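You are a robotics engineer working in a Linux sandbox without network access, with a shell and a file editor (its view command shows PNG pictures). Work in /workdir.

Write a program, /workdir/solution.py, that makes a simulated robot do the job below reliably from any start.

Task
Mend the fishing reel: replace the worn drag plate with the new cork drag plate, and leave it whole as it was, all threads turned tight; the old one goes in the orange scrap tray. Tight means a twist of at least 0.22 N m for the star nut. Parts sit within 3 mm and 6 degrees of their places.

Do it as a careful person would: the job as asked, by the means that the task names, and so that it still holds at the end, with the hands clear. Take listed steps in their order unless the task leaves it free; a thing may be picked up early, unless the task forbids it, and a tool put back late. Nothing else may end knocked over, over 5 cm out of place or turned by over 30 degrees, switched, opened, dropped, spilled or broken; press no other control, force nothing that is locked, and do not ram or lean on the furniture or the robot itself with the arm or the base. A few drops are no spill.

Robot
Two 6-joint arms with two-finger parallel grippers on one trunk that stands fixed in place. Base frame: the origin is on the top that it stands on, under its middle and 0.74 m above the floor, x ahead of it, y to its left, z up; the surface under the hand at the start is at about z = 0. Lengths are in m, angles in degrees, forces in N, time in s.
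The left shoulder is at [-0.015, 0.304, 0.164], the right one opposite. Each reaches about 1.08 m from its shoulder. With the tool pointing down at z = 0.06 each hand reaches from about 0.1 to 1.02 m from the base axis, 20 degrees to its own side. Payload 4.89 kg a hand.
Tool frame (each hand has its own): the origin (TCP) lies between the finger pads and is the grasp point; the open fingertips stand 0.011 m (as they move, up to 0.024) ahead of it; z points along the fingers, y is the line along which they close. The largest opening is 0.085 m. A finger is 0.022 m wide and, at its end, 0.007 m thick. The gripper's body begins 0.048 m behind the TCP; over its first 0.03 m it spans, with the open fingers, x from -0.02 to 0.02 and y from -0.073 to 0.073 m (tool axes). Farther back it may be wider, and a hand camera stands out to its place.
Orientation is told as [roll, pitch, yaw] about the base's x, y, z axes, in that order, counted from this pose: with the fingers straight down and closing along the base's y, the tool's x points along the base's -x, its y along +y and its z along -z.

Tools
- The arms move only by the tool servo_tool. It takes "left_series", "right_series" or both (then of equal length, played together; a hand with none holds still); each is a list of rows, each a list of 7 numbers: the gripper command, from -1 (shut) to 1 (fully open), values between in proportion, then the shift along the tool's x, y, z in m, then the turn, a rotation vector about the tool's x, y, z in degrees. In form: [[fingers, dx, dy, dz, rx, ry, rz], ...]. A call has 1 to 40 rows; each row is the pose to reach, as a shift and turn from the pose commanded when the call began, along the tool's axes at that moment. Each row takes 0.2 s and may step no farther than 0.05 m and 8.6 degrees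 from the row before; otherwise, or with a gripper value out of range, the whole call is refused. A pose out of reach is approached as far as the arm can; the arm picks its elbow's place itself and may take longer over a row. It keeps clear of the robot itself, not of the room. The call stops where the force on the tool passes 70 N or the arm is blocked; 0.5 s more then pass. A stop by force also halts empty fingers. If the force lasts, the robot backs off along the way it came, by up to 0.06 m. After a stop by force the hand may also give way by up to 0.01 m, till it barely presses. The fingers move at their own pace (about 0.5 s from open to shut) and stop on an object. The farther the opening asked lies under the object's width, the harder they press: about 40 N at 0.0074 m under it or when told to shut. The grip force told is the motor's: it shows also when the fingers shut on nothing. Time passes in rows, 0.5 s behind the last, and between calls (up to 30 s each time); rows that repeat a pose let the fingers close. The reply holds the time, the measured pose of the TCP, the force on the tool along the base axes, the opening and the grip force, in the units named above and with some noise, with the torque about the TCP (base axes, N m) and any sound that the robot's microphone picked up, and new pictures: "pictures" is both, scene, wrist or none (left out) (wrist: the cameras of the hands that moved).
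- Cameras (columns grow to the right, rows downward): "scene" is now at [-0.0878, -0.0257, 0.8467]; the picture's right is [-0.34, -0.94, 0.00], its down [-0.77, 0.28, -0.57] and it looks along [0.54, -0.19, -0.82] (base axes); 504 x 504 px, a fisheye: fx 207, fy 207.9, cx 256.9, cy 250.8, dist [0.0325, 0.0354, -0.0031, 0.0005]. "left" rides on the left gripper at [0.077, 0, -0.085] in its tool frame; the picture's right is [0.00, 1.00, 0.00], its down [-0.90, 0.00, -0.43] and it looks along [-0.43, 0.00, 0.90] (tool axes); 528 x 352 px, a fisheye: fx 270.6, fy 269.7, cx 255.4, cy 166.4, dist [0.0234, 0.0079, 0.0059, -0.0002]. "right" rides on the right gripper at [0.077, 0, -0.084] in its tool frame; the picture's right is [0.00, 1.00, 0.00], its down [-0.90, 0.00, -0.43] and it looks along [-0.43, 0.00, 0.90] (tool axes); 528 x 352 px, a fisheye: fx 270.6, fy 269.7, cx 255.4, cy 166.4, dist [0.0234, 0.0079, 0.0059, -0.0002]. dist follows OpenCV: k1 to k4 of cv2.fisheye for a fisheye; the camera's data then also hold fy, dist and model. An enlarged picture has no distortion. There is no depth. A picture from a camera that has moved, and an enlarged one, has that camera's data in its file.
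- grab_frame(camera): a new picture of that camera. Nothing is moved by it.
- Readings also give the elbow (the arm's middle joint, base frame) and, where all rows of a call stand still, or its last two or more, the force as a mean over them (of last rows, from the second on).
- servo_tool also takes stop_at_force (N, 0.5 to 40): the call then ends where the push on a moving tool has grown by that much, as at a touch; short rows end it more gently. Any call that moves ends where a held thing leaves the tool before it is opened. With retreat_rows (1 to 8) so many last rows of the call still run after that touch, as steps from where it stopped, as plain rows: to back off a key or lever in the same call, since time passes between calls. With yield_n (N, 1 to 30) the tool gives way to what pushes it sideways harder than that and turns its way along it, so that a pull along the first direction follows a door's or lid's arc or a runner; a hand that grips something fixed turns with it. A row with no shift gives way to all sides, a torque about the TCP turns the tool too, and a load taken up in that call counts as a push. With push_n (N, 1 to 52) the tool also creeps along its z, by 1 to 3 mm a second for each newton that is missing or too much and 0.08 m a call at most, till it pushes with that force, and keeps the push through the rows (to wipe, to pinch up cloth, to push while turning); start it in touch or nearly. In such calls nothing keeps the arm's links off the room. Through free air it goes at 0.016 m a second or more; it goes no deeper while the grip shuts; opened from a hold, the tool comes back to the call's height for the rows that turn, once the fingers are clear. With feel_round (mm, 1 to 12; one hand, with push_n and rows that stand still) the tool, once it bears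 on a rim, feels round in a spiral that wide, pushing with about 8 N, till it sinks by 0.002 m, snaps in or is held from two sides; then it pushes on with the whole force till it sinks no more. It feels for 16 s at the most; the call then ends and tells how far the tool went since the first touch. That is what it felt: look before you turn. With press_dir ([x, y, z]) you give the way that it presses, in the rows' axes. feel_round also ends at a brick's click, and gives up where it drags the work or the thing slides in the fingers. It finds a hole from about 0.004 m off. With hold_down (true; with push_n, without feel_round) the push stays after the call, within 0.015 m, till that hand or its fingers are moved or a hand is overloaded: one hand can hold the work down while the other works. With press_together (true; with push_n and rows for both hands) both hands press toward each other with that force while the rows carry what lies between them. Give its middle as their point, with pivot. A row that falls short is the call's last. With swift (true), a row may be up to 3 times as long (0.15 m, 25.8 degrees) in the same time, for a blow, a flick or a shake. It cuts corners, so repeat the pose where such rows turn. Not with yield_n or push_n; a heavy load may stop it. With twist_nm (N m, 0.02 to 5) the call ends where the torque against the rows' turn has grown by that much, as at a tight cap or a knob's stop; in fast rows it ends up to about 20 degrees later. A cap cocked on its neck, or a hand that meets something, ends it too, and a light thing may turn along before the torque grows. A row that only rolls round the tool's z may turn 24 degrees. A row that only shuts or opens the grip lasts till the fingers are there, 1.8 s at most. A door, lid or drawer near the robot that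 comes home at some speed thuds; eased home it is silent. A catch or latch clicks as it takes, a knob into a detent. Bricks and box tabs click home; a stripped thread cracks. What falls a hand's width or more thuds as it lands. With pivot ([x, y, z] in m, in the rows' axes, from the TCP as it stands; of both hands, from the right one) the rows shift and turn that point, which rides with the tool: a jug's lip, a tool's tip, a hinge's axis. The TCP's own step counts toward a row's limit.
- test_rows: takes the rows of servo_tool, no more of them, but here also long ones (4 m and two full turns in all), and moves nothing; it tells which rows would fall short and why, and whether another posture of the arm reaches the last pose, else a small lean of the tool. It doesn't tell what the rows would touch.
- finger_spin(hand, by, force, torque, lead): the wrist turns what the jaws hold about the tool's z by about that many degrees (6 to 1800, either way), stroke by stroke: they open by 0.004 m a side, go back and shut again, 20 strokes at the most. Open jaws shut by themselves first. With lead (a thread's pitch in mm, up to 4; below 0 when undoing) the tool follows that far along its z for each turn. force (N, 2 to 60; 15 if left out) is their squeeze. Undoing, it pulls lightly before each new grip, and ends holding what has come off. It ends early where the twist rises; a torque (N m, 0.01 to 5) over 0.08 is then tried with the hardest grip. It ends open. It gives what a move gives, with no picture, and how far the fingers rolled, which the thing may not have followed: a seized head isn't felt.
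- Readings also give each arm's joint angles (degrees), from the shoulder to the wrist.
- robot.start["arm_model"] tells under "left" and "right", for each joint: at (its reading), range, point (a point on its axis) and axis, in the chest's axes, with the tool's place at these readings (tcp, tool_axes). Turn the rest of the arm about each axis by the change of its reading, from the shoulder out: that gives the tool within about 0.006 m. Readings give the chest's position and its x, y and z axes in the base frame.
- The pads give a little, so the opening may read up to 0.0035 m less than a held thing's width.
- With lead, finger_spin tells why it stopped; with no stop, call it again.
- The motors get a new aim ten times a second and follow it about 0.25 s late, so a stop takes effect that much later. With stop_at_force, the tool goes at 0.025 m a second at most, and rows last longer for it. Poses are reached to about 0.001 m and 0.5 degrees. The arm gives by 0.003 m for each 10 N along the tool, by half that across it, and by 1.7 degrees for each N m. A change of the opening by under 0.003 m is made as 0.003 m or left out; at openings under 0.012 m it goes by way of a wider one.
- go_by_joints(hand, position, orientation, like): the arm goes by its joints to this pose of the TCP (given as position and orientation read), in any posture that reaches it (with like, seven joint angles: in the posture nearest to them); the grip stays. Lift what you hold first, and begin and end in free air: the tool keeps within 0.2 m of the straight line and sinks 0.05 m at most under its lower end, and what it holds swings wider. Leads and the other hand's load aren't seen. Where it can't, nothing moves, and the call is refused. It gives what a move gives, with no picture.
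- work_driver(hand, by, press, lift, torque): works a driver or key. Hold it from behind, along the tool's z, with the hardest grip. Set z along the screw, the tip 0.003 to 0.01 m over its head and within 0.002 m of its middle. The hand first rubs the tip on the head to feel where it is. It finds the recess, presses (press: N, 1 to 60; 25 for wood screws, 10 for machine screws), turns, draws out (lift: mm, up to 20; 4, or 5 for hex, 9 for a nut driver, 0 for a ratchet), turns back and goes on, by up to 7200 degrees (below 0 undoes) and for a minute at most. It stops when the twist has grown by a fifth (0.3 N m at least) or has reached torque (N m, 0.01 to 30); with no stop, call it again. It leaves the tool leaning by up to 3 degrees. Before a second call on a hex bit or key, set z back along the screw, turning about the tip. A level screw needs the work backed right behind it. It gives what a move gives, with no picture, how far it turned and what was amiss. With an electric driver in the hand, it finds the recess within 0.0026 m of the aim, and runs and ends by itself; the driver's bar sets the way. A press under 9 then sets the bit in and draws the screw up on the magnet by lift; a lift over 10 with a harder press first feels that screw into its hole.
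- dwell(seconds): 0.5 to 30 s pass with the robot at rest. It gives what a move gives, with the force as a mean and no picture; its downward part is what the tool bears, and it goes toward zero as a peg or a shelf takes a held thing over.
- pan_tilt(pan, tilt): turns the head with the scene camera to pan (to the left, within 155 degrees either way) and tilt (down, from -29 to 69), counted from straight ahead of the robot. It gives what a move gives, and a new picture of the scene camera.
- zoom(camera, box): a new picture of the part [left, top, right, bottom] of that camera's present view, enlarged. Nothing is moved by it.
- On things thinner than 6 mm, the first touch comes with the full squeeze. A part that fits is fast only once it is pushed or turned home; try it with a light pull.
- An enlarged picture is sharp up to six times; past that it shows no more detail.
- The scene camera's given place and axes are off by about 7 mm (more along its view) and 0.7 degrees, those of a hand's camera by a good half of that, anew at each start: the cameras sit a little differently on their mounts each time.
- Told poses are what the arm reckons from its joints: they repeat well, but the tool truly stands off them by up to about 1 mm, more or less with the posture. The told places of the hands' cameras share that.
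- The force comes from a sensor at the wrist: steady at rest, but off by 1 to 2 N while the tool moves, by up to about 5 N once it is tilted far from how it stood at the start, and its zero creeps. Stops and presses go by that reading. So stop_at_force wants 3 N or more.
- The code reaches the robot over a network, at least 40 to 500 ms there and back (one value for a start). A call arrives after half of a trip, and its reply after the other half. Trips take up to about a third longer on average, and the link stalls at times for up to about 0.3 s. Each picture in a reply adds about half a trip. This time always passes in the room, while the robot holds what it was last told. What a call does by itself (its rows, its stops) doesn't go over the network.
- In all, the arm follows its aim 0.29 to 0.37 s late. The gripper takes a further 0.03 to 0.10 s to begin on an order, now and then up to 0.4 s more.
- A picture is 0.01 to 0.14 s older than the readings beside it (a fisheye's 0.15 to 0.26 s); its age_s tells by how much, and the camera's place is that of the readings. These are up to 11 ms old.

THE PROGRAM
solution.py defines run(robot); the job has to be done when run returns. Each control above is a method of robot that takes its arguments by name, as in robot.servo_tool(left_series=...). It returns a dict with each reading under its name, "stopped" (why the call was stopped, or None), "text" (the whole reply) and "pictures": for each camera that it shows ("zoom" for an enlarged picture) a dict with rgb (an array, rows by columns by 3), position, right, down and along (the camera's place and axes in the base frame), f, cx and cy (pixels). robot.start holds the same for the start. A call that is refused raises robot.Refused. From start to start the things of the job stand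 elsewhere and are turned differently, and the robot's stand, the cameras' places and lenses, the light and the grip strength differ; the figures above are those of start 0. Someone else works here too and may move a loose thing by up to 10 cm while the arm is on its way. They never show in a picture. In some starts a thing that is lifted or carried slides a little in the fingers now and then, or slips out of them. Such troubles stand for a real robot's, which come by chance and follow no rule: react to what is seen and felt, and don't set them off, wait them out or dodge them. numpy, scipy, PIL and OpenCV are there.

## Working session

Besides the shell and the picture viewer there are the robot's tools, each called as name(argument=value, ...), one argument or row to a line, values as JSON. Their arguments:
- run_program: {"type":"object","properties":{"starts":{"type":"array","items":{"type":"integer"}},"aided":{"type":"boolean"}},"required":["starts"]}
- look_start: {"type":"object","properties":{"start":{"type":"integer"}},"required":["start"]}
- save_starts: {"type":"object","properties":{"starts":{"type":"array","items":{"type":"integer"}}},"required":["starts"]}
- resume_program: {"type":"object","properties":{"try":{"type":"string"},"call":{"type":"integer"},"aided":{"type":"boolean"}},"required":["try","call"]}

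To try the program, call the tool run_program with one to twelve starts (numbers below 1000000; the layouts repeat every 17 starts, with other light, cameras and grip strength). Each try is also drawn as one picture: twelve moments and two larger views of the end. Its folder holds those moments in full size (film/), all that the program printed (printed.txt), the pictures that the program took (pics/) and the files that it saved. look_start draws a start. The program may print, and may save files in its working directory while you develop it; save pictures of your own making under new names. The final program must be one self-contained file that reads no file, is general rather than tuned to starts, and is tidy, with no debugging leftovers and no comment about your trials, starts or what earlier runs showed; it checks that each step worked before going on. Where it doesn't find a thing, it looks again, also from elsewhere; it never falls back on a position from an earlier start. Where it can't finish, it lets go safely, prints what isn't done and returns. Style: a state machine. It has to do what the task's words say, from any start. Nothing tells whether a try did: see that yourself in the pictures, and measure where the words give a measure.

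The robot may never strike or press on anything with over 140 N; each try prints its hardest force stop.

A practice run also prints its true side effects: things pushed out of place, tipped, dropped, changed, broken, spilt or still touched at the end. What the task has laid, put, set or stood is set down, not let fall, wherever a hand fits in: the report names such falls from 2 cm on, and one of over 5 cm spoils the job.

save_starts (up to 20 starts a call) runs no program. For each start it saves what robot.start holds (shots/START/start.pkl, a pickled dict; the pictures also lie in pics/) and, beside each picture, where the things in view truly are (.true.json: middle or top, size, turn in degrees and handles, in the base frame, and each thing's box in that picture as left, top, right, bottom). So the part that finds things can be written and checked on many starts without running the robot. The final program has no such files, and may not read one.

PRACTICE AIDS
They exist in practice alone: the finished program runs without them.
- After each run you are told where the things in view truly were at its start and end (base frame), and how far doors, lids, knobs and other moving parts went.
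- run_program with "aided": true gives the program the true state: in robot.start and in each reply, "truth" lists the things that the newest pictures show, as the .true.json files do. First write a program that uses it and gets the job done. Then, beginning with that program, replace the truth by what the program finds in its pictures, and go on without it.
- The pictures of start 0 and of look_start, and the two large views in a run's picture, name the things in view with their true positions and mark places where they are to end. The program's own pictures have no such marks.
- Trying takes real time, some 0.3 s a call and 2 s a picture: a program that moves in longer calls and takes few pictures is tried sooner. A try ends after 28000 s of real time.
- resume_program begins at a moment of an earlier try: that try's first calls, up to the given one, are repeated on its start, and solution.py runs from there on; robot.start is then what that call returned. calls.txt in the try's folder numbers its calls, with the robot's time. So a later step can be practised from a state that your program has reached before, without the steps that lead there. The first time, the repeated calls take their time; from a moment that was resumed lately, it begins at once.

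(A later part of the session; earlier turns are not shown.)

run_program(
  starts=[0,3,6],
  aided=true,
)

```text
start 0: the program ran to its end; ended at 681 s after 378 calls; force stops 0; side effects: none; picture: runs/027_start0/film.png
truly, at the start (base frame, m): new cork drag plate middle [0.234, -0.204, 0.005], turned 114.0 degrees; reel spool middle [0.18, -0.102, 0.072], turned -45.0 degrees; brass collar middle [0.18, -0.102, 0.097], turned -45.0 degrees; star nut middle [0.18, -0.102, 0.109], turned -45.0 degrees; scrap top [0.364, -0.412, 0.004], turned -47.0 degrees; reel leaflet middle [0.37, 0.003, 0.133], turned -47.0 degrees; blue fishing line spool middle [0.742, -0.191, 0.011], turned -45.0 degrees; orange scrap tray middle [0.364, -0.412, 0.01], turned -47.0 degrees
truly, at the end (base frame, m): new cork drag plate middle [0.181, -0.102, 0.045], turned 108.0 degrees; reel spool middle [0.18, -0.103, 0.072], turned -46.0 degrees; brass collar middle [0.18, -0.103, 0.097], turned -46.0 degrees; star nut middle [0.18, -0.102, 0.109], turned 64.0 degrees; worn drag plate middle [0.366, -0.413, 0.009], turned -136.0 degrees; scrap top [0.364, -0.412, 0.004], turned -47.0 degrees; reel leaflet middle [0.37, 0.003, 0.133], turned -47.0 degrees
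Done: the cork plate is in, the star nut is tight and the worn plate lies in the tray.
t=681 calls=378 setbacks=7 turn_over:cork turn_over:cork Slipped@park:cork turn_over:star turn_over:star Slipped@park:star

start 3: the program ran to its end; ended at 760 s after 430 calls; force stops 0; side effects: none; picture: runs/027_start3/film.png
truly, at the start (base frame, m): new cork drag plate middle [0.242, -0.333, 0.005], turned -58.0 degrees; reel spool middle [0.251, -0.173, 0.072], turned -45.0 degrees; brass collar middle [0.251, -0.173, 0.097], turned -45.0 degrees; star nut middle [0.251, -0.173, 0.109], turned -45.0 degrees; scrap top [0.566, -0.314, 0.004], turned -30.0 degrees; reel leaflet middle [0.511, 0.038, 0.133], turned -46.0 degrees; orange scrap tray middle [0.566, -0.314, 0.01], turned -30.0 degrees
truly, at the end (base frame, m): new cork drag plate middle [0.251, -0.174, 0.045], turned 152.0 degrees; reel spool middle [0.251, -0.173, 0.072], turned -46.0 degrees; brass collar middle [0.251, -0.173, 0.097], turned -62.0 degrees; star nut middle [0.251, -0.173, 0.109], turned -91.0 degrees; worn drag plate middle [0.569, -0.314, 0.009], turned -75.0 degrees; scrap top [0.566, -0.314, 0.004], turned -30.0 degrees; reel leaflet middle [0.511, 0.038, 0.133], turned -46.0 degrees
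Done: the cork plate is in, the star nut is tight and the worn plate lies in the tray.
t=760 calls=430 setbacks=9 turn_over:cork turn_over:cork Slipped@park:cork Slipped@fetch:spoo turn_over:star Slipped@park:star turn_over:star Slipped@park:star

start 6: the program ran to its end; ended at 603 s after 389 calls; force stops 0; side effects: none; picture: runs/027_start6/film.png
truly, at the start (base frame, m): new cork drag plate middle [0.255, -0.245, 0.005], turned -8.0 degrees; reel spool middle [0.305, -0.1, 0.072], turned -90.0 degrees; brass collar middle [0.305, -0.1, 0.097], turned -90.0 degrees; star nut middle [0.305, -0.1, 0.109], turned -90.0 degrees; scrap top [0.425, -0.449, 0.004], turned -85.0 degrees; blue fishing line spool middle [0.64, -0.56, 0.011], turned -90.0 degrees; reel leaflet middle [0.616, -0.103, 0.133], turned -103.0 degrees; orange scrap tray middle [0.425, -0.449, 0.01], turned -85.0 degrees
truly, at the end (base frame, m): new cork drag plate middle [0.305, -0.1, 0.045], turned -77.0 degrees; reel spool middle [0.305, -0.1, 0.072], turned -90.0 degrees; brass collar middle [0.306, -0.1, 0.097], turned -165.0 degrees; star nut middle [0.305, -0.1, 0.109], turned 48.0 degrees; worn drag plate middle [0.425, -0.45, 0.009], turned -149.0 degrees; scrap top [0.425, -0.449, 0.004], turned -85.0 degrees; reel leaflet middle [0.616, -0.103, 0.133], turned -103.0 degrees
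Done: the cork plate is in, the star nut is tight and the worn plate lies in the tray.
t=603 calls=389 setbacks=7 turn_over:cork turn_over:cork Slipped@park:cork turn_over:star turn_over:star Slipped@park:star
```

```bash
cd /workdir; ls runs | tail -5; wc -l src/*.py
```

```text
026_start5
026_start6
027_start0
027_start3
027_start6
  159 src/a_model.py
  149 src/b_view.py
  120 src/c_find.py
  131 src/c_match.py
  167 src/d_hand.py
  127 src/e_room.py
  193 src/f_cell.py
  518 src/g_job.py
 1564 total
```

```bash
cd /workdir; for d in runs/027_*; do echo == $d; grep -n -E "face|turn_over|overturn|force stop" $d/log.txt | head -20; done; ls runs/027_*
```

```text
== runs/027_start0
107:113 205.8 take_off/measure_tray/viewpoints/face/travel/go 6  [368.7 -368.3 191.5] [-0.1, 20.0, 90.1] F [0.8, 1.4, 0.7] T [-0.19, 0.08, -0.05] w50.4 f0 j-90  
123:132 235.1 scrap/measure_tray/viewpoints/face/travel/go 5  [366.3 -369.6 191.6] [0.0, 19.9, 90.0] F [0.3, 1.3, 0.6] T [-0.17, 0.01, -0.02] w70.5 f0 j-90  
127:   face cork plate False 0.041502945125103 tilt {'new cork': 0, 'reel spo': 0, 'brass co': 0, 'star nut': 0, 'scrap': None, 'orange s': 0, 'reel lea': 0, 'blue fis': 0, 'worn dra': 0}
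128:== turn_over cork plate call 138
131:143 247.4 turn_over/approach/travel/go 23  [247.3 -227.6 47.8] [-0.1, -40.3, 120.3] F [-0.1, -1.1, 1.3] T [0.09, -0.01, -0.04] w70.5 f0 j-145  
132:144 248.5 turn_over/grip/settle 0  [247.1 -227.6 46.7] [0.0, -40.3, 120.3] F [-0.7, -1.1, 1.3] T [0.07, -0.09, -0.08] w70.5 f0 j-145  
133:145 251.2 turn_over/grip/probe 9 {'stop_at_force': 8.0} [237.5 -210.9 24.1] [0.0, -40.3, 120.3] F [0.0, -1.0, 1.4] T [0.05, -0.03, -0.02] w70.5 f0 j-142  
134:146 253.2 turn_over/grip/shut/set_fingers 1  [237.3 -211.0 24.4] [-0.1, -40.1, 120.1] F [0.7, -1.5, 1.7] T [0.1, 0.02, -0.01] w51.2 f40 j-142  
144:   face cork plate True 0.041502945125103 tilt {'new cork': 180, 'reel spo': 0, 'brass co': 0, 'star nut': 0, 'scrap': None, 'orange s': 0, 'reel lea': 0, 'blue fis': 0, 'worn dra': 0}
145:== turn_over cork plate call 157
146:160 276.4 turn_over/approach/travel/go 8  [553.1 -264.8 47.3] [0.0, -40.1, 89.9] F [0.7, -1.6, 0.6] T [0.18, 0.14, 0.08] w70.5 f0 j-110  
147:161 277.4 turn_over/grip/settle 0  [553.1 -264.9 47.3] [0.0, -40.1, 89.8] F [0.7, -1.8, 0.6] T [0.21, 0.13, 0.07] w70.5 f0 j-110  
148:162 280.1 turn_over/grip/probe 9 {'stop_at_force': 8.0} [552.8 -246.3 23.9] [0.0, -40.1, 89.8] F [0.0, -2.2, 0.5] T [0.26, 0.05, 0.02] w70.5 f0 j-108  
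149:163 282.1 turn_over/grip/shut/set_fingers 1  [553.0 -245.9 24.0] [0.0, -40.1, 89.8] F [0.3, -1.9, 0.8] T [0.25, 0.08, 0.05] w52.0 f39 j-107  
159:172 298.2 recover/search/viewpoints/face/travel/go 12  [585.2 -251.0 191.0] [-0.1, 20.3, 0.0] F [-0.8, 0.5, 0.8] T [-0.04, -0.16, 0.01] w70.9 f0 j3  
160:175 303.4 recover/search/viewpoints/face/travel/go 19  [651.3 -181.4 173.1] [0.1, 0.0, 120.2] F [0.0, 0.2, 0.5] T [-0.02, -0.04, -0.02] w70.9 f0 j-110  
161:178 308.4 recover/search/viewpoints/face/travel/go 18  [470.6 -251.0 173.0] [0.1, -0.1, -0.2] F [-0.2, 0.0, 0.8] T [0.01, -0.05, -0.01] w70.9 f0 j5  
163:181 312.7 recover/search/examine/viewpoints/face/travel/go 10  [598.2 -238.9 101.2] [0.2, 20.2, 0.0] F [-0.3, 0.6, 1.4] T [-0.08, -0.11, 0.04] w70.9 f0 j4  
164:184 317.9 recover/search/examine/viewpoints/face/travel/go 19  [615.8 -305.3 96.3] [0.1, 0.0, -120.0] F [0.2, 0.2, 0.5] T [-0.03, 0.03, 0.01] w70.9 f0 j118  
165:187 321.1 recover/search/examine/viewpoints/face/travel/go 9  [490.7 -306.5 96.2] [0.0, 0.2, -60.0] F [0.1, -0.1, 0.3] T [0.03, -0.01, -0.03] w70.9 f0 j57  
== runs/027_start3
107:113 209.8 take_off/measure_tray/viewpoints/face/travel/go 7  [542.3 -282.8 192.4] [0.1, 20.0, 120.0] F [0.7, 0.3, -1.9] T [-0.13, 0.06, -0.02] w50.4 f0 j-112  
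123:132 240.1 scrap/measure_tray/viewpoints/face/travel/go 5  [533.3 -295.1 192.4] [0.2, 20.1, 150.2] F [2.1, 0.4, -1.2] T [-0.09, 0.22, -0.07] w70.3 f0 j-147  
128:   face cork plate False 0.04275856912136078 tilt {'new cork': 0, 'reel spo': 0, 'brass co': 0, 'star nut': 0, 'scrap': None, 'orange s': 0, 'reel lea': 0, 'blue fis': 0, 'worn dra': 0}
129:== turn_over cork plate call 140
131:144 254.1 turn_over/approach/travel/go 23  [254.7 -355.0 47.4] [0.1, -39.9, 119.9] F [-0.6, -1.4, 0.9] T [0.09, -0.16, -0.14] w70.3 f0 j-166  
132:145 255.2 turn_over/grip/settle 0  [254.7 -354.9 47.4] [0.1, -39.9, 119.9] F [-0.6, -1.5, 1.1] T [0.08, -0.17, -0.14] w70.3 f0 j-166  
133:146 257.9 turn_over/grip/probe 9 {'stop_at_force': 8.0} [245.5 -339.4 23.9] [0.1, -39.9, 119.8] F [0.0, -1.2, 0.8] T [0.07, -0.1, -0.07] w70.3 f0 j-166  
134:147 260.1 turn_over/grip/shut/set_fingers 1  [245.2 -338.5 24.1] [0.2, -39.8, 119.8] F [0.9, -1.8, 0.5] T [0.13, 0.0, -0.03] w51.4 f41 j-165  
144:   face cork plate True 0.04275856912136078 tilt {'new cork': 180, 'reel spo': 0, 'brass co': 0, 'star nut': 0, 'scrap': None, 'orange s': 0, 'reel lea': 0, 'blue fis': 0, 'worn dra': 0}
145:== turn_over cork plate call 158
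146:161 280.8 turn_over/approach/travel/go 6  [182.0 -37.6 46.6] [0.3, -40.0, 45.1] F [4.0, -0.4, -0.7] T [0.08, 0.38, 0.26] w70.3 f0 j10  
147:162 281.9 turn_over/grip/settle 0  [182.0 -37.5 46.4] [0.3, -40.0, 45.1] F [3.9, -0.6, -1.1] T [0.15, 0.33, 0.27] w70.3 f0 j10  
148:163 284.6 turn_over/grip/probe 9 {'stop_at_force': 8.0} [195.6 -23.9 24.1] [0.3, -40.0, 45.1] F [3.4, -0.3, 0.1] T [0.02, 0.36, 0.22] w70.3 f0 j9  
149:164 286.6 turn_over/grip/shut/set_fingers 1  [195.9 -23.5 24.2] [0.2, -40.0, 44.8] F [4.3, -1.2, -1.0] T [0.24, 0.36, 0.34] w51.1 f40 j9  
159:173 304.4 recover/search/viewpoints/face/travel/go 16  [229.8 4.7 192.7] [-0.1, 20.2, 59.9] F [-0.7, -0.2, -0.4] T [0.0, -0.1, 0.03] w70.0 f0 j-7  
160:176 308.1 recover/search/viewpoints/face/travel/go 11  [321.3 34.4 173.3] [0.0, 0.0, 120.2] F [0.3, -0.5, -1.0] T [0.07, 0.05, 0.0] w70.0 f0 j-75  
161:179 312.3 recover/search/viewpoints/face/travel/go 13  [146.2 81.2 173.0] [0.2, 0.1, -150.0] F [0.1, -0.8, -0.9] T [0.13, 0.01, 0.0] w70.0 f0 j-145  
163:182 315.9 recover/search/examine/viewpoints/face/travel/go 5  [163.8 -34.7 103.2] [-0.3, 19.9, -150.0] F [3.1, 0.1, -1.3] T [0.02, 0.37, 0.08] w70.0 f0 j-150  
164:185 318.2 recover/search/examine/viewpoints/face/travel/go 4  [235.6 -51.6 95.6] [-0.1, 0.1, -149.9] F [0.3, -0.8, -0.8] T [0.12, 0.02, 0.0] w70.0 f0 j-165  
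165:188 320.9 recover/search/examine/viewpoints/face/travel/go 6  [134.0 50.6 95.7] [0.0, 0.2, -149.9] F [0.6, -0.8, -1.1] T [0.13, 0.06, 0.01] w70.0 f0 j-145  
== runs/027_start6
107:113 189.2 take_off/measure_tray/viewpoints/face/travel/go 18  [465.4 -431.5 196.4] [0.0, 20.0, 30.0] F [-0.4, -0.7, 0.1] T [0.1, -0.02, -0.01] w50.3 f0 j-41  
123:132 216.6 scrap/measure_tray/viewpoints/face/travel/go 6  [463.8 -472.0 196.4] [-0.1, 19.9, -30.2] F [-1.0, -0.6, -0.3] T [0.09, -0.1, -0.06] w70.4 f0 j3  
127:   face cork plate False 0.04078260064125061 tilt {'new cork': 0, 'reel spo': 0, 'brass co': 0, 'star nut': 0, 'scrap': None, 'blue fis': 0, 'orange s': 0, 'reel lea': 0, 'worn dra': 0}
128:== turn_over cork plate call 138
133:145 225.8 turn_over/approach/travel/go 17  [235.8 -226.0 46.9] [0.3, -40.0, -45.1] F [1.2, 0.3, -0.3] T [-0.06, 0.14, -0.09] w70.4 f0 j99  
134:146 226.7 turn_over/grip/settle 0  [235.9 -225.9 47.0] [0.3, -40.0, -45.1] F [1.2, 0.3, -0.3] T [-0.06, 0.14, -0.08] w70.4 f0 j99  
135:147 229.2 turn_over/grip/probe 9 {'stop_at_force': 8.0} [249.3 -239.8 23.8] [0.3, -40.0, -45.1] F [0.8, 0.2, 0.4] T [-0.01, 0.14, -0.06] w70.4 f0 j94  
136:148 230.9 turn_over/grip/shut/set_fingers 1  [249.3 -239.7 23.9] [0.3, -40.0, -45.1] F [0.4, 0.1, 0.0] T [-0.04, 0.06, -0.03] w51.3 f44 j94  
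146:   face cork plate True 0.04078260064125061 tilt {'new cork': 180, 'reel spo': 0, 'brass co': 0, 'star nut': 0, 'scrap': None, 'blue fis': 0, 'orange s': 0, 'reel lea': 0, 'worn dra': 0}
147:== turn_over cork plate call 159
154:168 253.0 turn_over/approach/travel/go 25  [380.0 -222.8 46.6] [0.0, -40.1, -135.1] F [-0.1, -1.3, 0.4] T [0.18, 0.02, -0.06] w70.0 f0 j161  
155:169 253.9 turn_over/grip/settle 0  [380.0 -222.7 46.5] [0.0, -40.1, -135.0] F [-0.4, -1.5, 0.4] T [0.21, -0.02, -0.05] w70.0 f0 j161  
156:170 256.4 turn_over/grip/probe 9 {'stop_at_force': 8.0} [366.5 -235.9 23.8] [0.0, -40.1, -135.0] F [-0.1, -1.0, 0.4] T [0.15, 0.03, -0.05] w70.0 f0 j160  
157:171 258.1 turn_over/grip/shut/set_fingers 1  [366.5 -235.8 23.8] [-0.1, -40.1, -135.0] F [-0.1, -1.4, 0.5] T [0.19, 0.03, -0.06] w51.7 f43 j160  
167:180 275.1 recover/search/viewpoints/face/travel/go 16  [394.8 -229.7 196.0] [-0.1, 20.0, 0.0] F [-0.5, -1.3, 0.1] T [0.17, -0.04, -0.05] w70.7 f0 j7  
168:183 279.9 recover/search/viewpoints/face/travel/go 19  [460.2 -163.3 178.2] [0.0, -0.1, 119.9] F [-0.5, -0.7, -0.4] T [0.11, -0.06, 0.0] w70.7 f0 j-104  
169:186 284.9 recover/search/viewpoints/face/travel/go 20  [417.2 -119.6 178.1] [-0.1, 0.0, -30.1] F [0.4, -0.9, 0.6] T [0.13, 0.06, -0.01] w70.7 f0 j54  
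171:189 288.8 recover/search/examine/viewpoints/face/travel/go 8  [380.7 -283.9 106.4] [0.1, 20.0, -59.8] F [-0.8, -0.4, 0.3] T [0.04, -0.11, -0.04] w70.7 f0 j47  
172:192 291.9 recover/search/examine/viewpoints/face/travel/go 11  [421.8 -312.7 101.2] [0.1, -0.1, -120.0] F [-0.4, -0.3, -0.1] T [0.03, -0.04, 0.01] w70.7 f0 j116  
173:195 293.9 recover/search/examine/viewpoints/face/travel/go 5  [358.0 -220.9 100.9] [0.2, -0.2, -90.1] F [-0.4, -0.6, 0.0] T [0.1, -0.05, 0.0] w70.7 f0 j102  
runs/027_start0:
calls.txt
film
film.png
lik001.pkl
lik019.pkl
lik042.pkl
loc020.pkl
loc043.pkl
log.txt
pics
printed.txt
see002.pkl
see003.pkl
see004.pkl
see005.pkl
see006.pkl
see007.pkl
see008.pkl
see009.pkl
see010.pkl
see011.pkl
see012.pkl
see013.pkl
see014.pkl
see015.pkl
see016.pkl
see017.pkl
see018.pkl
see021.pkl
see022.pkl
see023.pkl
see024.pkl
see025.pkl
see026.pkl
see027.pkl
see028.pkl
see029.pkl
see030.pkl
see031.pkl
see032.pkl
see033.pkl
see034.pkl
see035.pkl
see036.pkl
see037.pkl
see038.pkl
see039.pkl
see040.pkl
see041.pkl
see044.pkl
see045.pkl
see046.pkl
see047.pkl
see048.pkl
solution.py

runs/027_start3:
calls.txt
film
film.png
lik001.pkl
lik019.pkl
lik027.pkl
lik040.pkl
lik050.pkl
loc020.pkl
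loc028.pkl
loc041.pkl
loc051.pkl
log.txt
pics
printed.txt
see002.pkl
see003.pkl
see004.pkl
see005.pkl
see006.pkl
see007.pkl
see008.pkl
see009.pkl
see010.pkl
see011.pkl
see012.pkl
see013.pkl
see014.pkl
see015.pkl
see016.pkl
see017.pkl
see018.pkl
see021.pkl
see022.pkl
see023.pkl
see024.pkl
see025.pkl
see026.pkl
see029.pkl
see030.pkl
see031.pkl
see032.pkl
see033.pkl
see034.pkl
see035.pkl
see036.pkl
see037.pkl
see038.pkl
see039.pkl
see042.pkl
see043.pkl
see044.pkl
see045.pkl
see046.pkl
see047.pkl
see048.pkl
see049.pkl
see052.pkl
see053.pkl
see054.pkl
see055.pkl
see056.pkl
solution.py

runs/027_start6:
calls.txt
film
film.png
lik001.pkl
lik019.pkl
lik043.pkl
loc020.pkl
loc044.pkl
log.txt
pics
printed.txt
see002.pkl
see003.pkl
see004.pkl
see005.pkl
see006.pkl
see007.pkl
see008.pkl
see009.pkl
see010.pkl
see011.pkl
see012.pkl
see013.pkl
see014.pkl
see015.pkl
see016.pkl
see017.pkl
see018.pkl
see021.pkl
see022.pkl
see023.pkl
see024.pkl
see025.pkl
see026.pkl
see027.pkl
see028.pkl
see029.pkl
see030.pkl
see031.pkl
see032.pkl
see033.pkl
see034.pkl
see035.pkl
see036.pkl
see037.pkl
see038.pkl
see039.pkl
see040.pkl
see041.pkl
see042.pkl
see045.pkl
see046.pkl
see047.pkl
see048.pkl
see049.pkl
solution.py
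```

```bash
cd /workdir; cat src/a_model.py src/b_view.py src/c_find.py
```

```text
"""Mend a fishing reel: swap its worn drag plate for the new cork one.

The right arm does the work and its hand camera does the measuring; the left arm keeps out of the way.
Lengths are in metres and angles in degrees. A part's place is the middle of its underside.
"""
from dataclasses import dataclass, replace
from functools import cached_property
from itertools import product

import cv2
import numpy as np
from scipy.optimize import least_squares
from scipy.spatial.transform import Rotation

X, Y, Z = np.eye(3)


# ---------------------------------------------------------------- geometry

def heading(angle):
    """Horizontal unit vectors at these angles from the x axis."""
    angle = np.radians(angle)
    return np.stack([np.cos(angle), np.sin(angle), np.zeros_like(angle)], -1)


def bearing(vector):
    return np.degrees(np.arctan2(vector[1], vector[0]))


def wrap(angle, period=360):
    return (angle + period / 2) % period - period / 2


def unit(vector):
    return vector / max(np.linalg.norm(vector), 1e-12)


def at_height(point, z):
    return np.array([point[0], point[1], z])


def span(a, b):
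    """Horizontal distance between two points."""
    return float(np.hypot(a[0] - b[0], a[1] - b[1]))


def turned(*angles, order='xyz'):
    return Rotation.from_euler(order, angles, degrees=True).as_matrix()


@dataclass(frozen=True)
class Pose:
    """Where a thing is: it is turned by yaw about its own axis, which leans by tilt toward the bearing fall."""
    place: np.ndarray
    yaw: float = 0.0
    tilt: float = 0.0
    fall: float = 0.0

    @cached_property
    def axes(self):
        return turned(self.yaw - self.fall, self.tilt, self.fall, order='zyz')

    def points(self, own):
        """Points of the thing's own frame in the base frame."""
        return self.place + own @ self.axes.T

    def overturned(self, height):
        """The same pose of a thing of this height that is alike on both faces, counted from its other face."""
        return Pose(self.points(height * Z), 2 * self.fall - self.yaw, 180 - self.tilt, self.fall + 180)


@dataclass(frozen=True)
class Stance:
    """A pose of the tool. The yaw is not wrapped, so it also tells how the wrist is wound.

    A positive lean swings the fingertips to the camera's side.
    """
    place: np.ndarray
    yaw: float
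    lean: float = 0.0
    roll: float = 0.0

    @cached_property
    def axes(self):
        return turned(self.roll, self.lean, self.yaw) * (-1, 1, -1)

    def moved(self, by):
        return replace(self, place=self.place + by)

    def at(self, z):
        return replace(self, place=at_height(self.place, z))


PALM, WRIST = 0.048, 0.242      # how far behind the TCP the gripper's body begins and the wrist bends


def fingertip(opening):
    """How far the fingertips stand ahead of the TCP."""
    return np.sqrt(0.0575 ** 2 - (opening / 2 - 0.0057) ** 2) - 0.033


# ---------------------------------------------------------------- the reel and its parts

def drum(radius, bottom, top, middle=0.0):
    """A cylinder, as the corners of its two faces."""
    outline = middle + radius * heading(np.arange(0, 360, 15.0))
    return np.array([outline + bottom * Z, outline + top * Z])


def nut_arm(angle):
    """A bar from the nut's hub outward, with as many corners as a drum."""
    corners = [out * heading(angle) + side * heading(angle + 90)
               for out, side in ((0.0102, -0.004), (0.023, -0.004), (0.023, 0.004), (0.0102, 0.004))]
    return np.repeat([corners + 0.001 * Z, corners + 0.011 * Z], 6, axis=1)


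@dataclass(frozen=True, eq=False)
class Part:
    """A round part that goes on the spindle. Heights count from its underside."""
    name: str
    radius: float
    height: float
    seat: float         # height above the table at which it sits on the reel
    width: float        # between the pads
    tips: float         # height of the fingertips in a grip
    rings: tuple        # (radius, height) of the circular edges seen from above
    face: tuple         # (radius, height) of a circle on its top that shows its colour
    colours: tuple      # that of its top comes first
    shape: tuple        # prisms, the one with the bore first
    match: float        # how well they fit pictures in which the part shows clearly
    period: int = 0     # the tool's yaw in a grip is the part's plus a multiple of this; 0 for any yaw
    two_faced: bool = False     # either side may be up


SPINDLE_TOP, BORE = 0.1145, 0.0044
PITCH, THREAD_START = 0.00125, 0.1105      # the nut rests at that height before its thread takes
DOT_CIRCLE, DOT_RADIUS, DOT_HEIGHT = 0.033, 0.00645, 0.028
DOT_ANGLES = np.array([45, 90, 135, 225, 270, 315])
TRAY_HALF, TRAY_HEIGHT, TRAY_FLOOR = np.array([0.065, 0.055]), 0.02, 0.004
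LEAFLET_HALF, LEAFLET_HEIGHT = np.array([0.21, 0.0965]), 0.265

NUT = Part('star nut', radius=0.0235, height=0.012, seat=0.103, width=0.044, tips=0.0015,
           rings=((0.00425, 0.012), (0.01025, 0.012)), face=(0.007, 0.012), colours=('red',),
           shape=(drum(0.011, 0, 0.012), *map(nut_arm, range(0, 360, 60))), match=0.66, period=60, two_faced=True)
COLLAR = Part('collar', radius=0.011, height=0.012, seat=0.091, width=0.022, tips=0.0015,
              rings=((0.00445, 0.012), (0.01025, 0.012)), face=(0.0075, 0.012), colours=('brass',),
              shape=(drum(0.011, 0, 0.012),), match=0.74, two_faced=True)
SPOOL = Part('spool', radius=0.05, height=0.047, seat=0.049, width=0.032, tips=0.031,
             rings=((0.0044, 0.042), (0.0152, 0.042), (0.04965, 0.0274)), face=(0.043, 0.028), colours=('grey', 'line'),
             shape=(drum(0.016, 0.028, 0.042), drum(0.05, 0, 0.003), drum(0.043, 0.003, 0.025), drum(0.05, 0.025, 0.028),
                    *(drum(0.007, 0.028, 0.047, 0.04 * side) for side in (X, -X)),
                    *(drum(DOT_RADIUS, 0.028, 0.0282, DOT_CIRCLE * way) for way in heading(DOT_ANGLES))),
             match=0.65, period=180)
CORK = Part('cork plate', radius=0.026, height=0.009, seat=0.040, width=0.052, tips=0.001,
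            rings=((0.0044, 0.009), (0.02535, 0.0083)), face=(0.016, 0.009), colours=('cork', 'brass'),
            shape=(drum(0.026, 0, 0.009),), match=0.85)
WORN = replace(CORK, name='worn plate', rings=((0.0256, 0.0068),), colours=('dark', 'brass'), match=0.62, two_faced=True)


# ---------------------------------------------------------------- pictures

COLOURS = {     # ranges of hue, saturation and value
    'red': ((-25, 8), (0.3, 1), (0.08, 1)),
    'orange': ((6, 24), (0.55, 1), (0.15, 1)),
    'cork': ((20, 55), (0.18, 0.8), (0.15, 1)),
    'brass': ((25, 75), (0.15, 1), (0.12, 1)),
    'line': ((60, 100), (0.35, 1), (0.15, 1)),
    'grey': ((-180, 180), (0, 0.4), (0.2, 1)),
    'dark': ((-180, 180), (0, 1), (0.001, 0.42)),
    'paper': ((-180, 180), (0, 0.2), (0.35, 1)),
    'table': ((95, 172), (0.12, 0.7), (0.08, 0.8)),
}


class View:
    """A picture with its camera's place and axes (the rows right, down and along)."""

    def __init__(self, picture, place=None, axes=None):
        self.lens = picture
        self.place = np.array(picture['position']) if place is None else place
        self.axes = np.array([picture[k] for k in ('right', 'down', 'along')]) if axes is None else axes

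    @cached_property
    def image(self):
        return cv2.GaussianBlur(self.lens['rgb'].astype(np.float32), (0, 0), 0.6)

    def project(self, points):
        x, y, z = np.moveaxis((points - self.place) @ self.axes.T, -1, 0)
        lens = self.lens
        if lens.get('model') == 'fisheye':
            off_axis = np.maximum(np.hypot(x, y), 1e-9)
            angle = np.minimum(np.arctan2(off_axis, z), 1.5)
            scale = angle * np.polyval([*lens['dist'][::-1], 1], angle ** 2) / off_axis
        else:
            scale = 1 / np.maximum(z, 1e-6)
        return np.stack([lens['cx'] + lens['f'] * x * scale, lens['cy'] + lens.get('fy', lens['f']) * y * scale], -1)

    def sample(self, image, points):
        """What an image like this view's holds at a two-dimensional array of points; nan outside it."""
        pixels = np.clip(self.project(points), -9, 9999).astype(np.float32)
        return cv2.remap(image, pixels, None, cv2.INTER_LINEAR, borderValue=(np.nan,) * 3)

    def colours(self, points):
        return self.sample(self.image, points)

    def pixel_size(self, point):
        return np.linalg.norm(point - self.place) / self.lens['f']

    def box(self, point, radius):
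        """A square of the picture that holds a ball of this radius round the point."""
        size = np.array(self.lens['rgb'].shape[1::-1])
        half = np.clip(radius / self.pixel_size(point), 30, size.min() / 2)
        middle = np.clip(self.project(point), half, size - half)
        return [int(edge) for edge in (*(middle - half), *(middle + half))]


def flat_grid(middle, half, step):
    """Points on the level plane through middle, with x along the columns and y along the rows."""
    ticks = np.arange(-round(half / step), round(half / step) + 1) * step
    return middle + ticks[None, :, None] * X + ticks[:, None, None] * Y


def has_colour(rgb, *names):
    """Which of a two-dimensional array of colours are of one of these kinds."""
    hsv = cv2.cvtColor(np.nan_to_num(rgb) / 255, cv2.COLOR_RGB2HSV)
    hsv[..., 0] = wrap(hsv[..., 0])
    return np.any([cv2.inRange(hsv, *np.array(COLOURS[name]).T) for name in names], axis=0)


def edge_strength(view, rings, places, blur):
    """For each place, how well each ring round it shows as an edge, from 0 to 1."""
    outward = heading(np.arange(0, 360, 9.0) + 2)
    strengths = []
    for radius, height in rings:
        middles = places[:, None] + height * Z
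        inner, outer = (view.colours(middles + (radius + side) * outward) for side in (-blur, blur))
        step = np.linalg.norm(outer - inner, axis=-1) / (np.linalg.norm(outer + inner, axis=-1) + 40)
        step = np.nan_to_num(step)
        strengths.append(np.mean(step / (step + 0.06), axis=1))
    return np.array(strengths)


def fit_rings(view, rings, guess, freedoms):
    """Shift the rings from guess, by at most the vectors in freedoms, to where they lie best on edges.

    Returns the place, and for each ring how much better it shows there than a little wider or narrower.
    """
    limit = np.linalg.norm(freedoms, axis=1)
    directions = np.array(freedoms) / limit[:, None]
    pixel = view.pixel_size(guess)
    shift, reach, step = np.zeros_like(limit), limit, max(min(limit.max() / 3, 0.001), pixel)
    while step > 0.00004:
        ticks = [np.arange(-np.ceil(r / step), np.ceil(r / step) + 1) * step for r in reach]
        shifts = np.clip(shift + np.stack(np.meshgrid(*ticks), -1).reshape(-1, len(reach)), -limit, limit)
        strength = edge_strength(view, rings, guess + shifts @ directions, max(0.7 * step, pixel))
        shift = shifts[np.argmax(np.sqrt(strength).sum(0))]
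        reach, step = np.minimum(reach, 1.5 * step), step / 2.5
    place = guess + shift @ directions
    blur, aside = max(1.3 * pixel, 0.0003), max(4 * pixel, 0.0016)
    on, wider, narrower = (edge_strength(view, [(r + d, h) for r, h in rings], place[None], blur)[:, 0]
                           for d in (0, aside, -aside))
    return place, on - np.minimum(wider, narrower)


def colour_share(view, part, place):
    """How much of the part's face, if it lay there, has the part's colour."""
    radius, height = part.face
    circle = place + height * Z + radius * heading(np.arange(0, 360, 7.5))
    return float(has_colour(view.colours(circle[None]), part.colours[0]).mean())


def part_yaw(view, part, place):
    """The direction of an arm of the nut, or of the spool's two knobs."""
    if not part.period:
        return 0.0
    yaws = np.arange(0, part.period, 0.5)
    if part is NUT:
        arms = heading(yaws[:, None] + np.arange(0, 360, 60.0))
        points = np.concatenate([place + 0.0105 * Z + r * arms for r in np.linspace(0.015, 0.021, 7)], axis=1)
        match = has_colour(view.colours(points), 'red').mean(1)
    else:
        dots = place + DOT_HEIGHT * Z + DOT_CIRCLE * heading(yaws[:, None] + DOT_ANGLES)
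        points = np.concatenate([dots + 0.8 * DOT_RADIUS * way for way in heading(np.arange(0, 360, 45.0))], axis=1)
        match = -np.log(np.nan_to_num(view.colours(points).max(-1), nan=100) + 20).mean(1)
    best = yaws[np.argmax(match)]
    near = wrap(yaws - best, part.period)
    weight = np.maximum(match - match.max() + 0.3 * np.ptp(match), 0) * (abs(near) < 20) + 1e-9
    return float(best + np.average(near, weights=weight))


def speckle(view, place):
    """How plainly the plate that lies there shows the dark specks of cork; its brass back has none."""
    grid = flat_grid(place + CORK.height * Z, CORK.radius, 0.0005)
    shade = cv2.GaussianBlur(np.log(np.nan_to_num(view.colours(grid))[..., 1:].sum(-1) + 10), (0, 0), 1.6)
    xx, yy, xy = (cv2.Sobel(shade, -1, *order) for order in ((2, 0), (0, 2), (1, 1)))
    dips = (xx + yy) / 2 - np.hypot((xx - yy) / 2, xy)
    radii = np.linalg.norm((grid - place)[..., :2], axis=-1)
    return float(np.percentile(dips[(radii > 0.008) & (radii < 0.021)], 99))


def see_part(view, part, guess, freedoms):
    """The part's pose near guess, or None if it is not there."""
    place, edges = fit_rings(view, part.rings, guess, freedoms)
    if min(edges[-1], edges.mean()) < 0.25 or colour_share(view, part, place) < 0.45:
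        return None
    return Pose(place, part_yaw(view, part, place))


# ---------------------------------------------------------------- finding things on the table

BENCH = np.array([0.33, -0.25, 0.0])     # middle of the part of the table that is searched
BENCH_HALF, CELL = 0.5, 0.002


def blobs(mask, grid, least, most):
    """The middle and the points of each patch of the mask with an area between least and most, largest first."""
    count, labels, stats, _ = cv2.connectedComponentsWithStats(mask.astype(np.uint8))
    areas = stats[:, cv2.CC_STAT_AREA] * CELL ** 2
    patches = [grid[labels == k] for k in np.argsort(-areas) if k > 0 and least <= areas[k] <= most]
    return [(points.mean(0), points) for points in patches]


def colour_blobs(view, colour, z, least, most):
    grid = flat_grid(BENCH + z * Z, BENCH_HALF, CELL)
    mask = has_colour(view.colours(grid), colour).astype(np.uint8)
    return blobs(cv2.morphologyEx(mask, cv2.MORPH_CLOSE, np.ones((3, 3))), grid, least, most)


def match_dots(view, guess, reach):
    """The spool's pose near guess that best fits its black dots, and how dark they are there."""
    places = flat_grid(guess + DOT_HEIGHT * Z, reach, 0.0015).reshape(-1, 3)
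    angles = np.arange(0, 360, 5)

    def brightness(radius):
        return np.nan_to_num(view.colours(places[:, None] + radius * heading(angles)).max(-1))

    flange = np.percentile(brightness(0.0445), 30, axis=1)[:, None] + 1
    dark = np.mean([np.clip(1 - brightness(DOT_CIRCLE + d) / flange, 0, 1) for d in (-0.0045, 0, 0.0045)], axis=0)
    dots = (angles[:36, None] + DOT_ANGLES) // 5
    match = np.mean([dark[:, (dots + k) % 72] for k in (-1, 0, 1)], axis=(0, 3))
    match -= np.mean([dark[:, (dots + k) % 72] for k in (-4, 4)], axis=(0, 3))
    place, yaw = np.unravel_index(np.argmax(match), match.shape)
    return Pose(places[place] - DOT_HEIGHT * Z, float(angles[yaw])), float(match.max())


def find_reel(views):
    """The spool under a red star that shows in two views; pictures of it on the leaflet lie at other heights."""
    best, best_match = None, 0.25
    for view in views:
        for star, _ in colour_blobs(view, 'red', NUT.seat + NUT.height, 3e-4, 25e-4):
            fits = [match_dots(other, at_height(star, SPOOL.seat), 0.018) for other in views]
            fits.sort(key=lambda fit: -fit[1])
            if fits[1][1] > best_match:
                best, best_match = fits[0][0], fits[1][1]
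    return best


def find_tray(view):
    for _, points in colour_blobs(view, 'orange', TRAY_HEIGHT / 2, 0.006, 0.025):
        middle, size, angle = cv2.minAreaRect(points[:, :2].astype(np.float32))
        if np.all(abs(np.sort(size)[::-1] - 2 * TRAY_HALF - 0.006) < 0.018):
            return Pose(at_height(middle, 0), angle if size[0] > size[1] else angle + 90)
    return None


def find_leaflet(views):
    """The pose of the folded leaflet: its near face is paper up to its border and no farther."""
    along, up = np.linspace(-0.9, 0.9, 9), np.linspace(0.1, 0.9, 5)

    def border(inset):
        """Points of the face this far inside its border, as (along the ridge, across it, up)."""
        u, t = 1 - inset / LEAFLET_HALF[0], inset / LEAFLET_HEIGHT
        face = np.array([(a, b) for a in along for b in (t, 1 - t)] + [(a, b) for a in (-u, u) for b in up])
        return np.c_[face[:, 0] * LEAFLET_HALF[0], (face[:, 1] - 1) * LEAFLET_HALF[1], face[:, 1] * LEAFLET_HEIGHT]

    papers = [np.float32(has_colour(view.image, 'paper')) - has_colour(view.image, 'table') for view in views]
    best, half, yaws = Pose(BENCH + 0.1 * X, -90.0), 0.36, np.arange(-90, 90, 6.0)
    for step in (0.02, 0.008, 0.003):
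        places, fits = flat_grid(best.place, half, step).reshape(-1, 1, 3), []
        for yaw in best.yaw + yaws:
            axes = np.array([heading(yaw), heading(yaw + 90), Z])
            match = sum(np.nan_to_num(view.sample(paper, places + border(step) @ axes)
                                      - view.sample(paper, places + border(-step) @ axes)).mean(1)
                        for view, paper in zip(views, papers))
            fits.append((match.max(), Pose(places[np.argmax(match), 0], yaw)))
        match, best = max(fits, key=lambda fit: fit[0])
        half, yaws = 1.5 * step, np.linspace(-1, 1, 7) * 300 * step
    return best if match > 0.6 else None


def bare_table(views):
    """For each point of the bench, whether some view shows the bare table there."""
    grid = flat_grid(BENCH, BENCH_HALF, CELL)
    bare = np.any([has_colour(view.colours(grid), 'table') for view in views], axis=0).astype(np.uint8)
    return cv2.medianBlur(bare, 3)


def fit_mount(hand, shots, reel):
    """Fit the hand camera's mounting error and the reel's pose to the dots and the nut in (picture, stance) shots.

    Leaves the error with the hand, and returns the reel's pose and the typical miss.
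    """
    marks = []
    for shot in shots:
        view = hand.view(*shot)
        spool, _ = match_dots(view, at_height(reel.place, SPOOL.seat), 0.016)
        yaw = reel.yaw + wrap(spool.yaw - reel.yaw, 180)
        circles = [(DOT_RADIUS, DOT_CIRCLE, angle, SPOOL.seat + DOT_HEIGHT, 0.003) for angle in DOT_ANGLES]
        for radius, out, angle, z, reach in circles + [(NUT.rings[0][0], 0, 0, NUT.seat + NUT.height, 0.006)]:
            rings = [(radius, 0)] if out else [(radius, 0) for radius, _ in NUT.rings]
            middle, edges = fit_rings(view, rings, at_height(spool.place + out * heading(yaw + angle), z),
                                     [reach * X, reach * Y])
            if edges.min() > (0.5 if out else 0.25):
                marks.append((shot, out, angle, z, view.project(middle), view.pixel_size(middle)))
    if len(marks) < 10:
        return reel, np.inf

    def misses(values):
        hand.mount_error = values[:6]
        return np.concatenate([
            size * (hand.view(*shot).project(at_height(values[6:8], z) + out * heading(values[8] + angle)) - pixel)
            for shot, out, angle, z, pixel, size in marks] + [values[:3] / 20, values[3:6] / 35])

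    fit = least_squares(misses, [*hand.mount_error, *reel.place[:2], reel.yaw], loss='soft_l1', f_scale=0.0002,
                        x_scale=[0.001] * 3 + [0.01] * 3 + [0.001, 0.001, 1], gtol=None)
    return Pose(at_height(fit.x[6:8], 0), fit.x[8]), float(np.percentile(abs(misses(fit.x)), 75))
```

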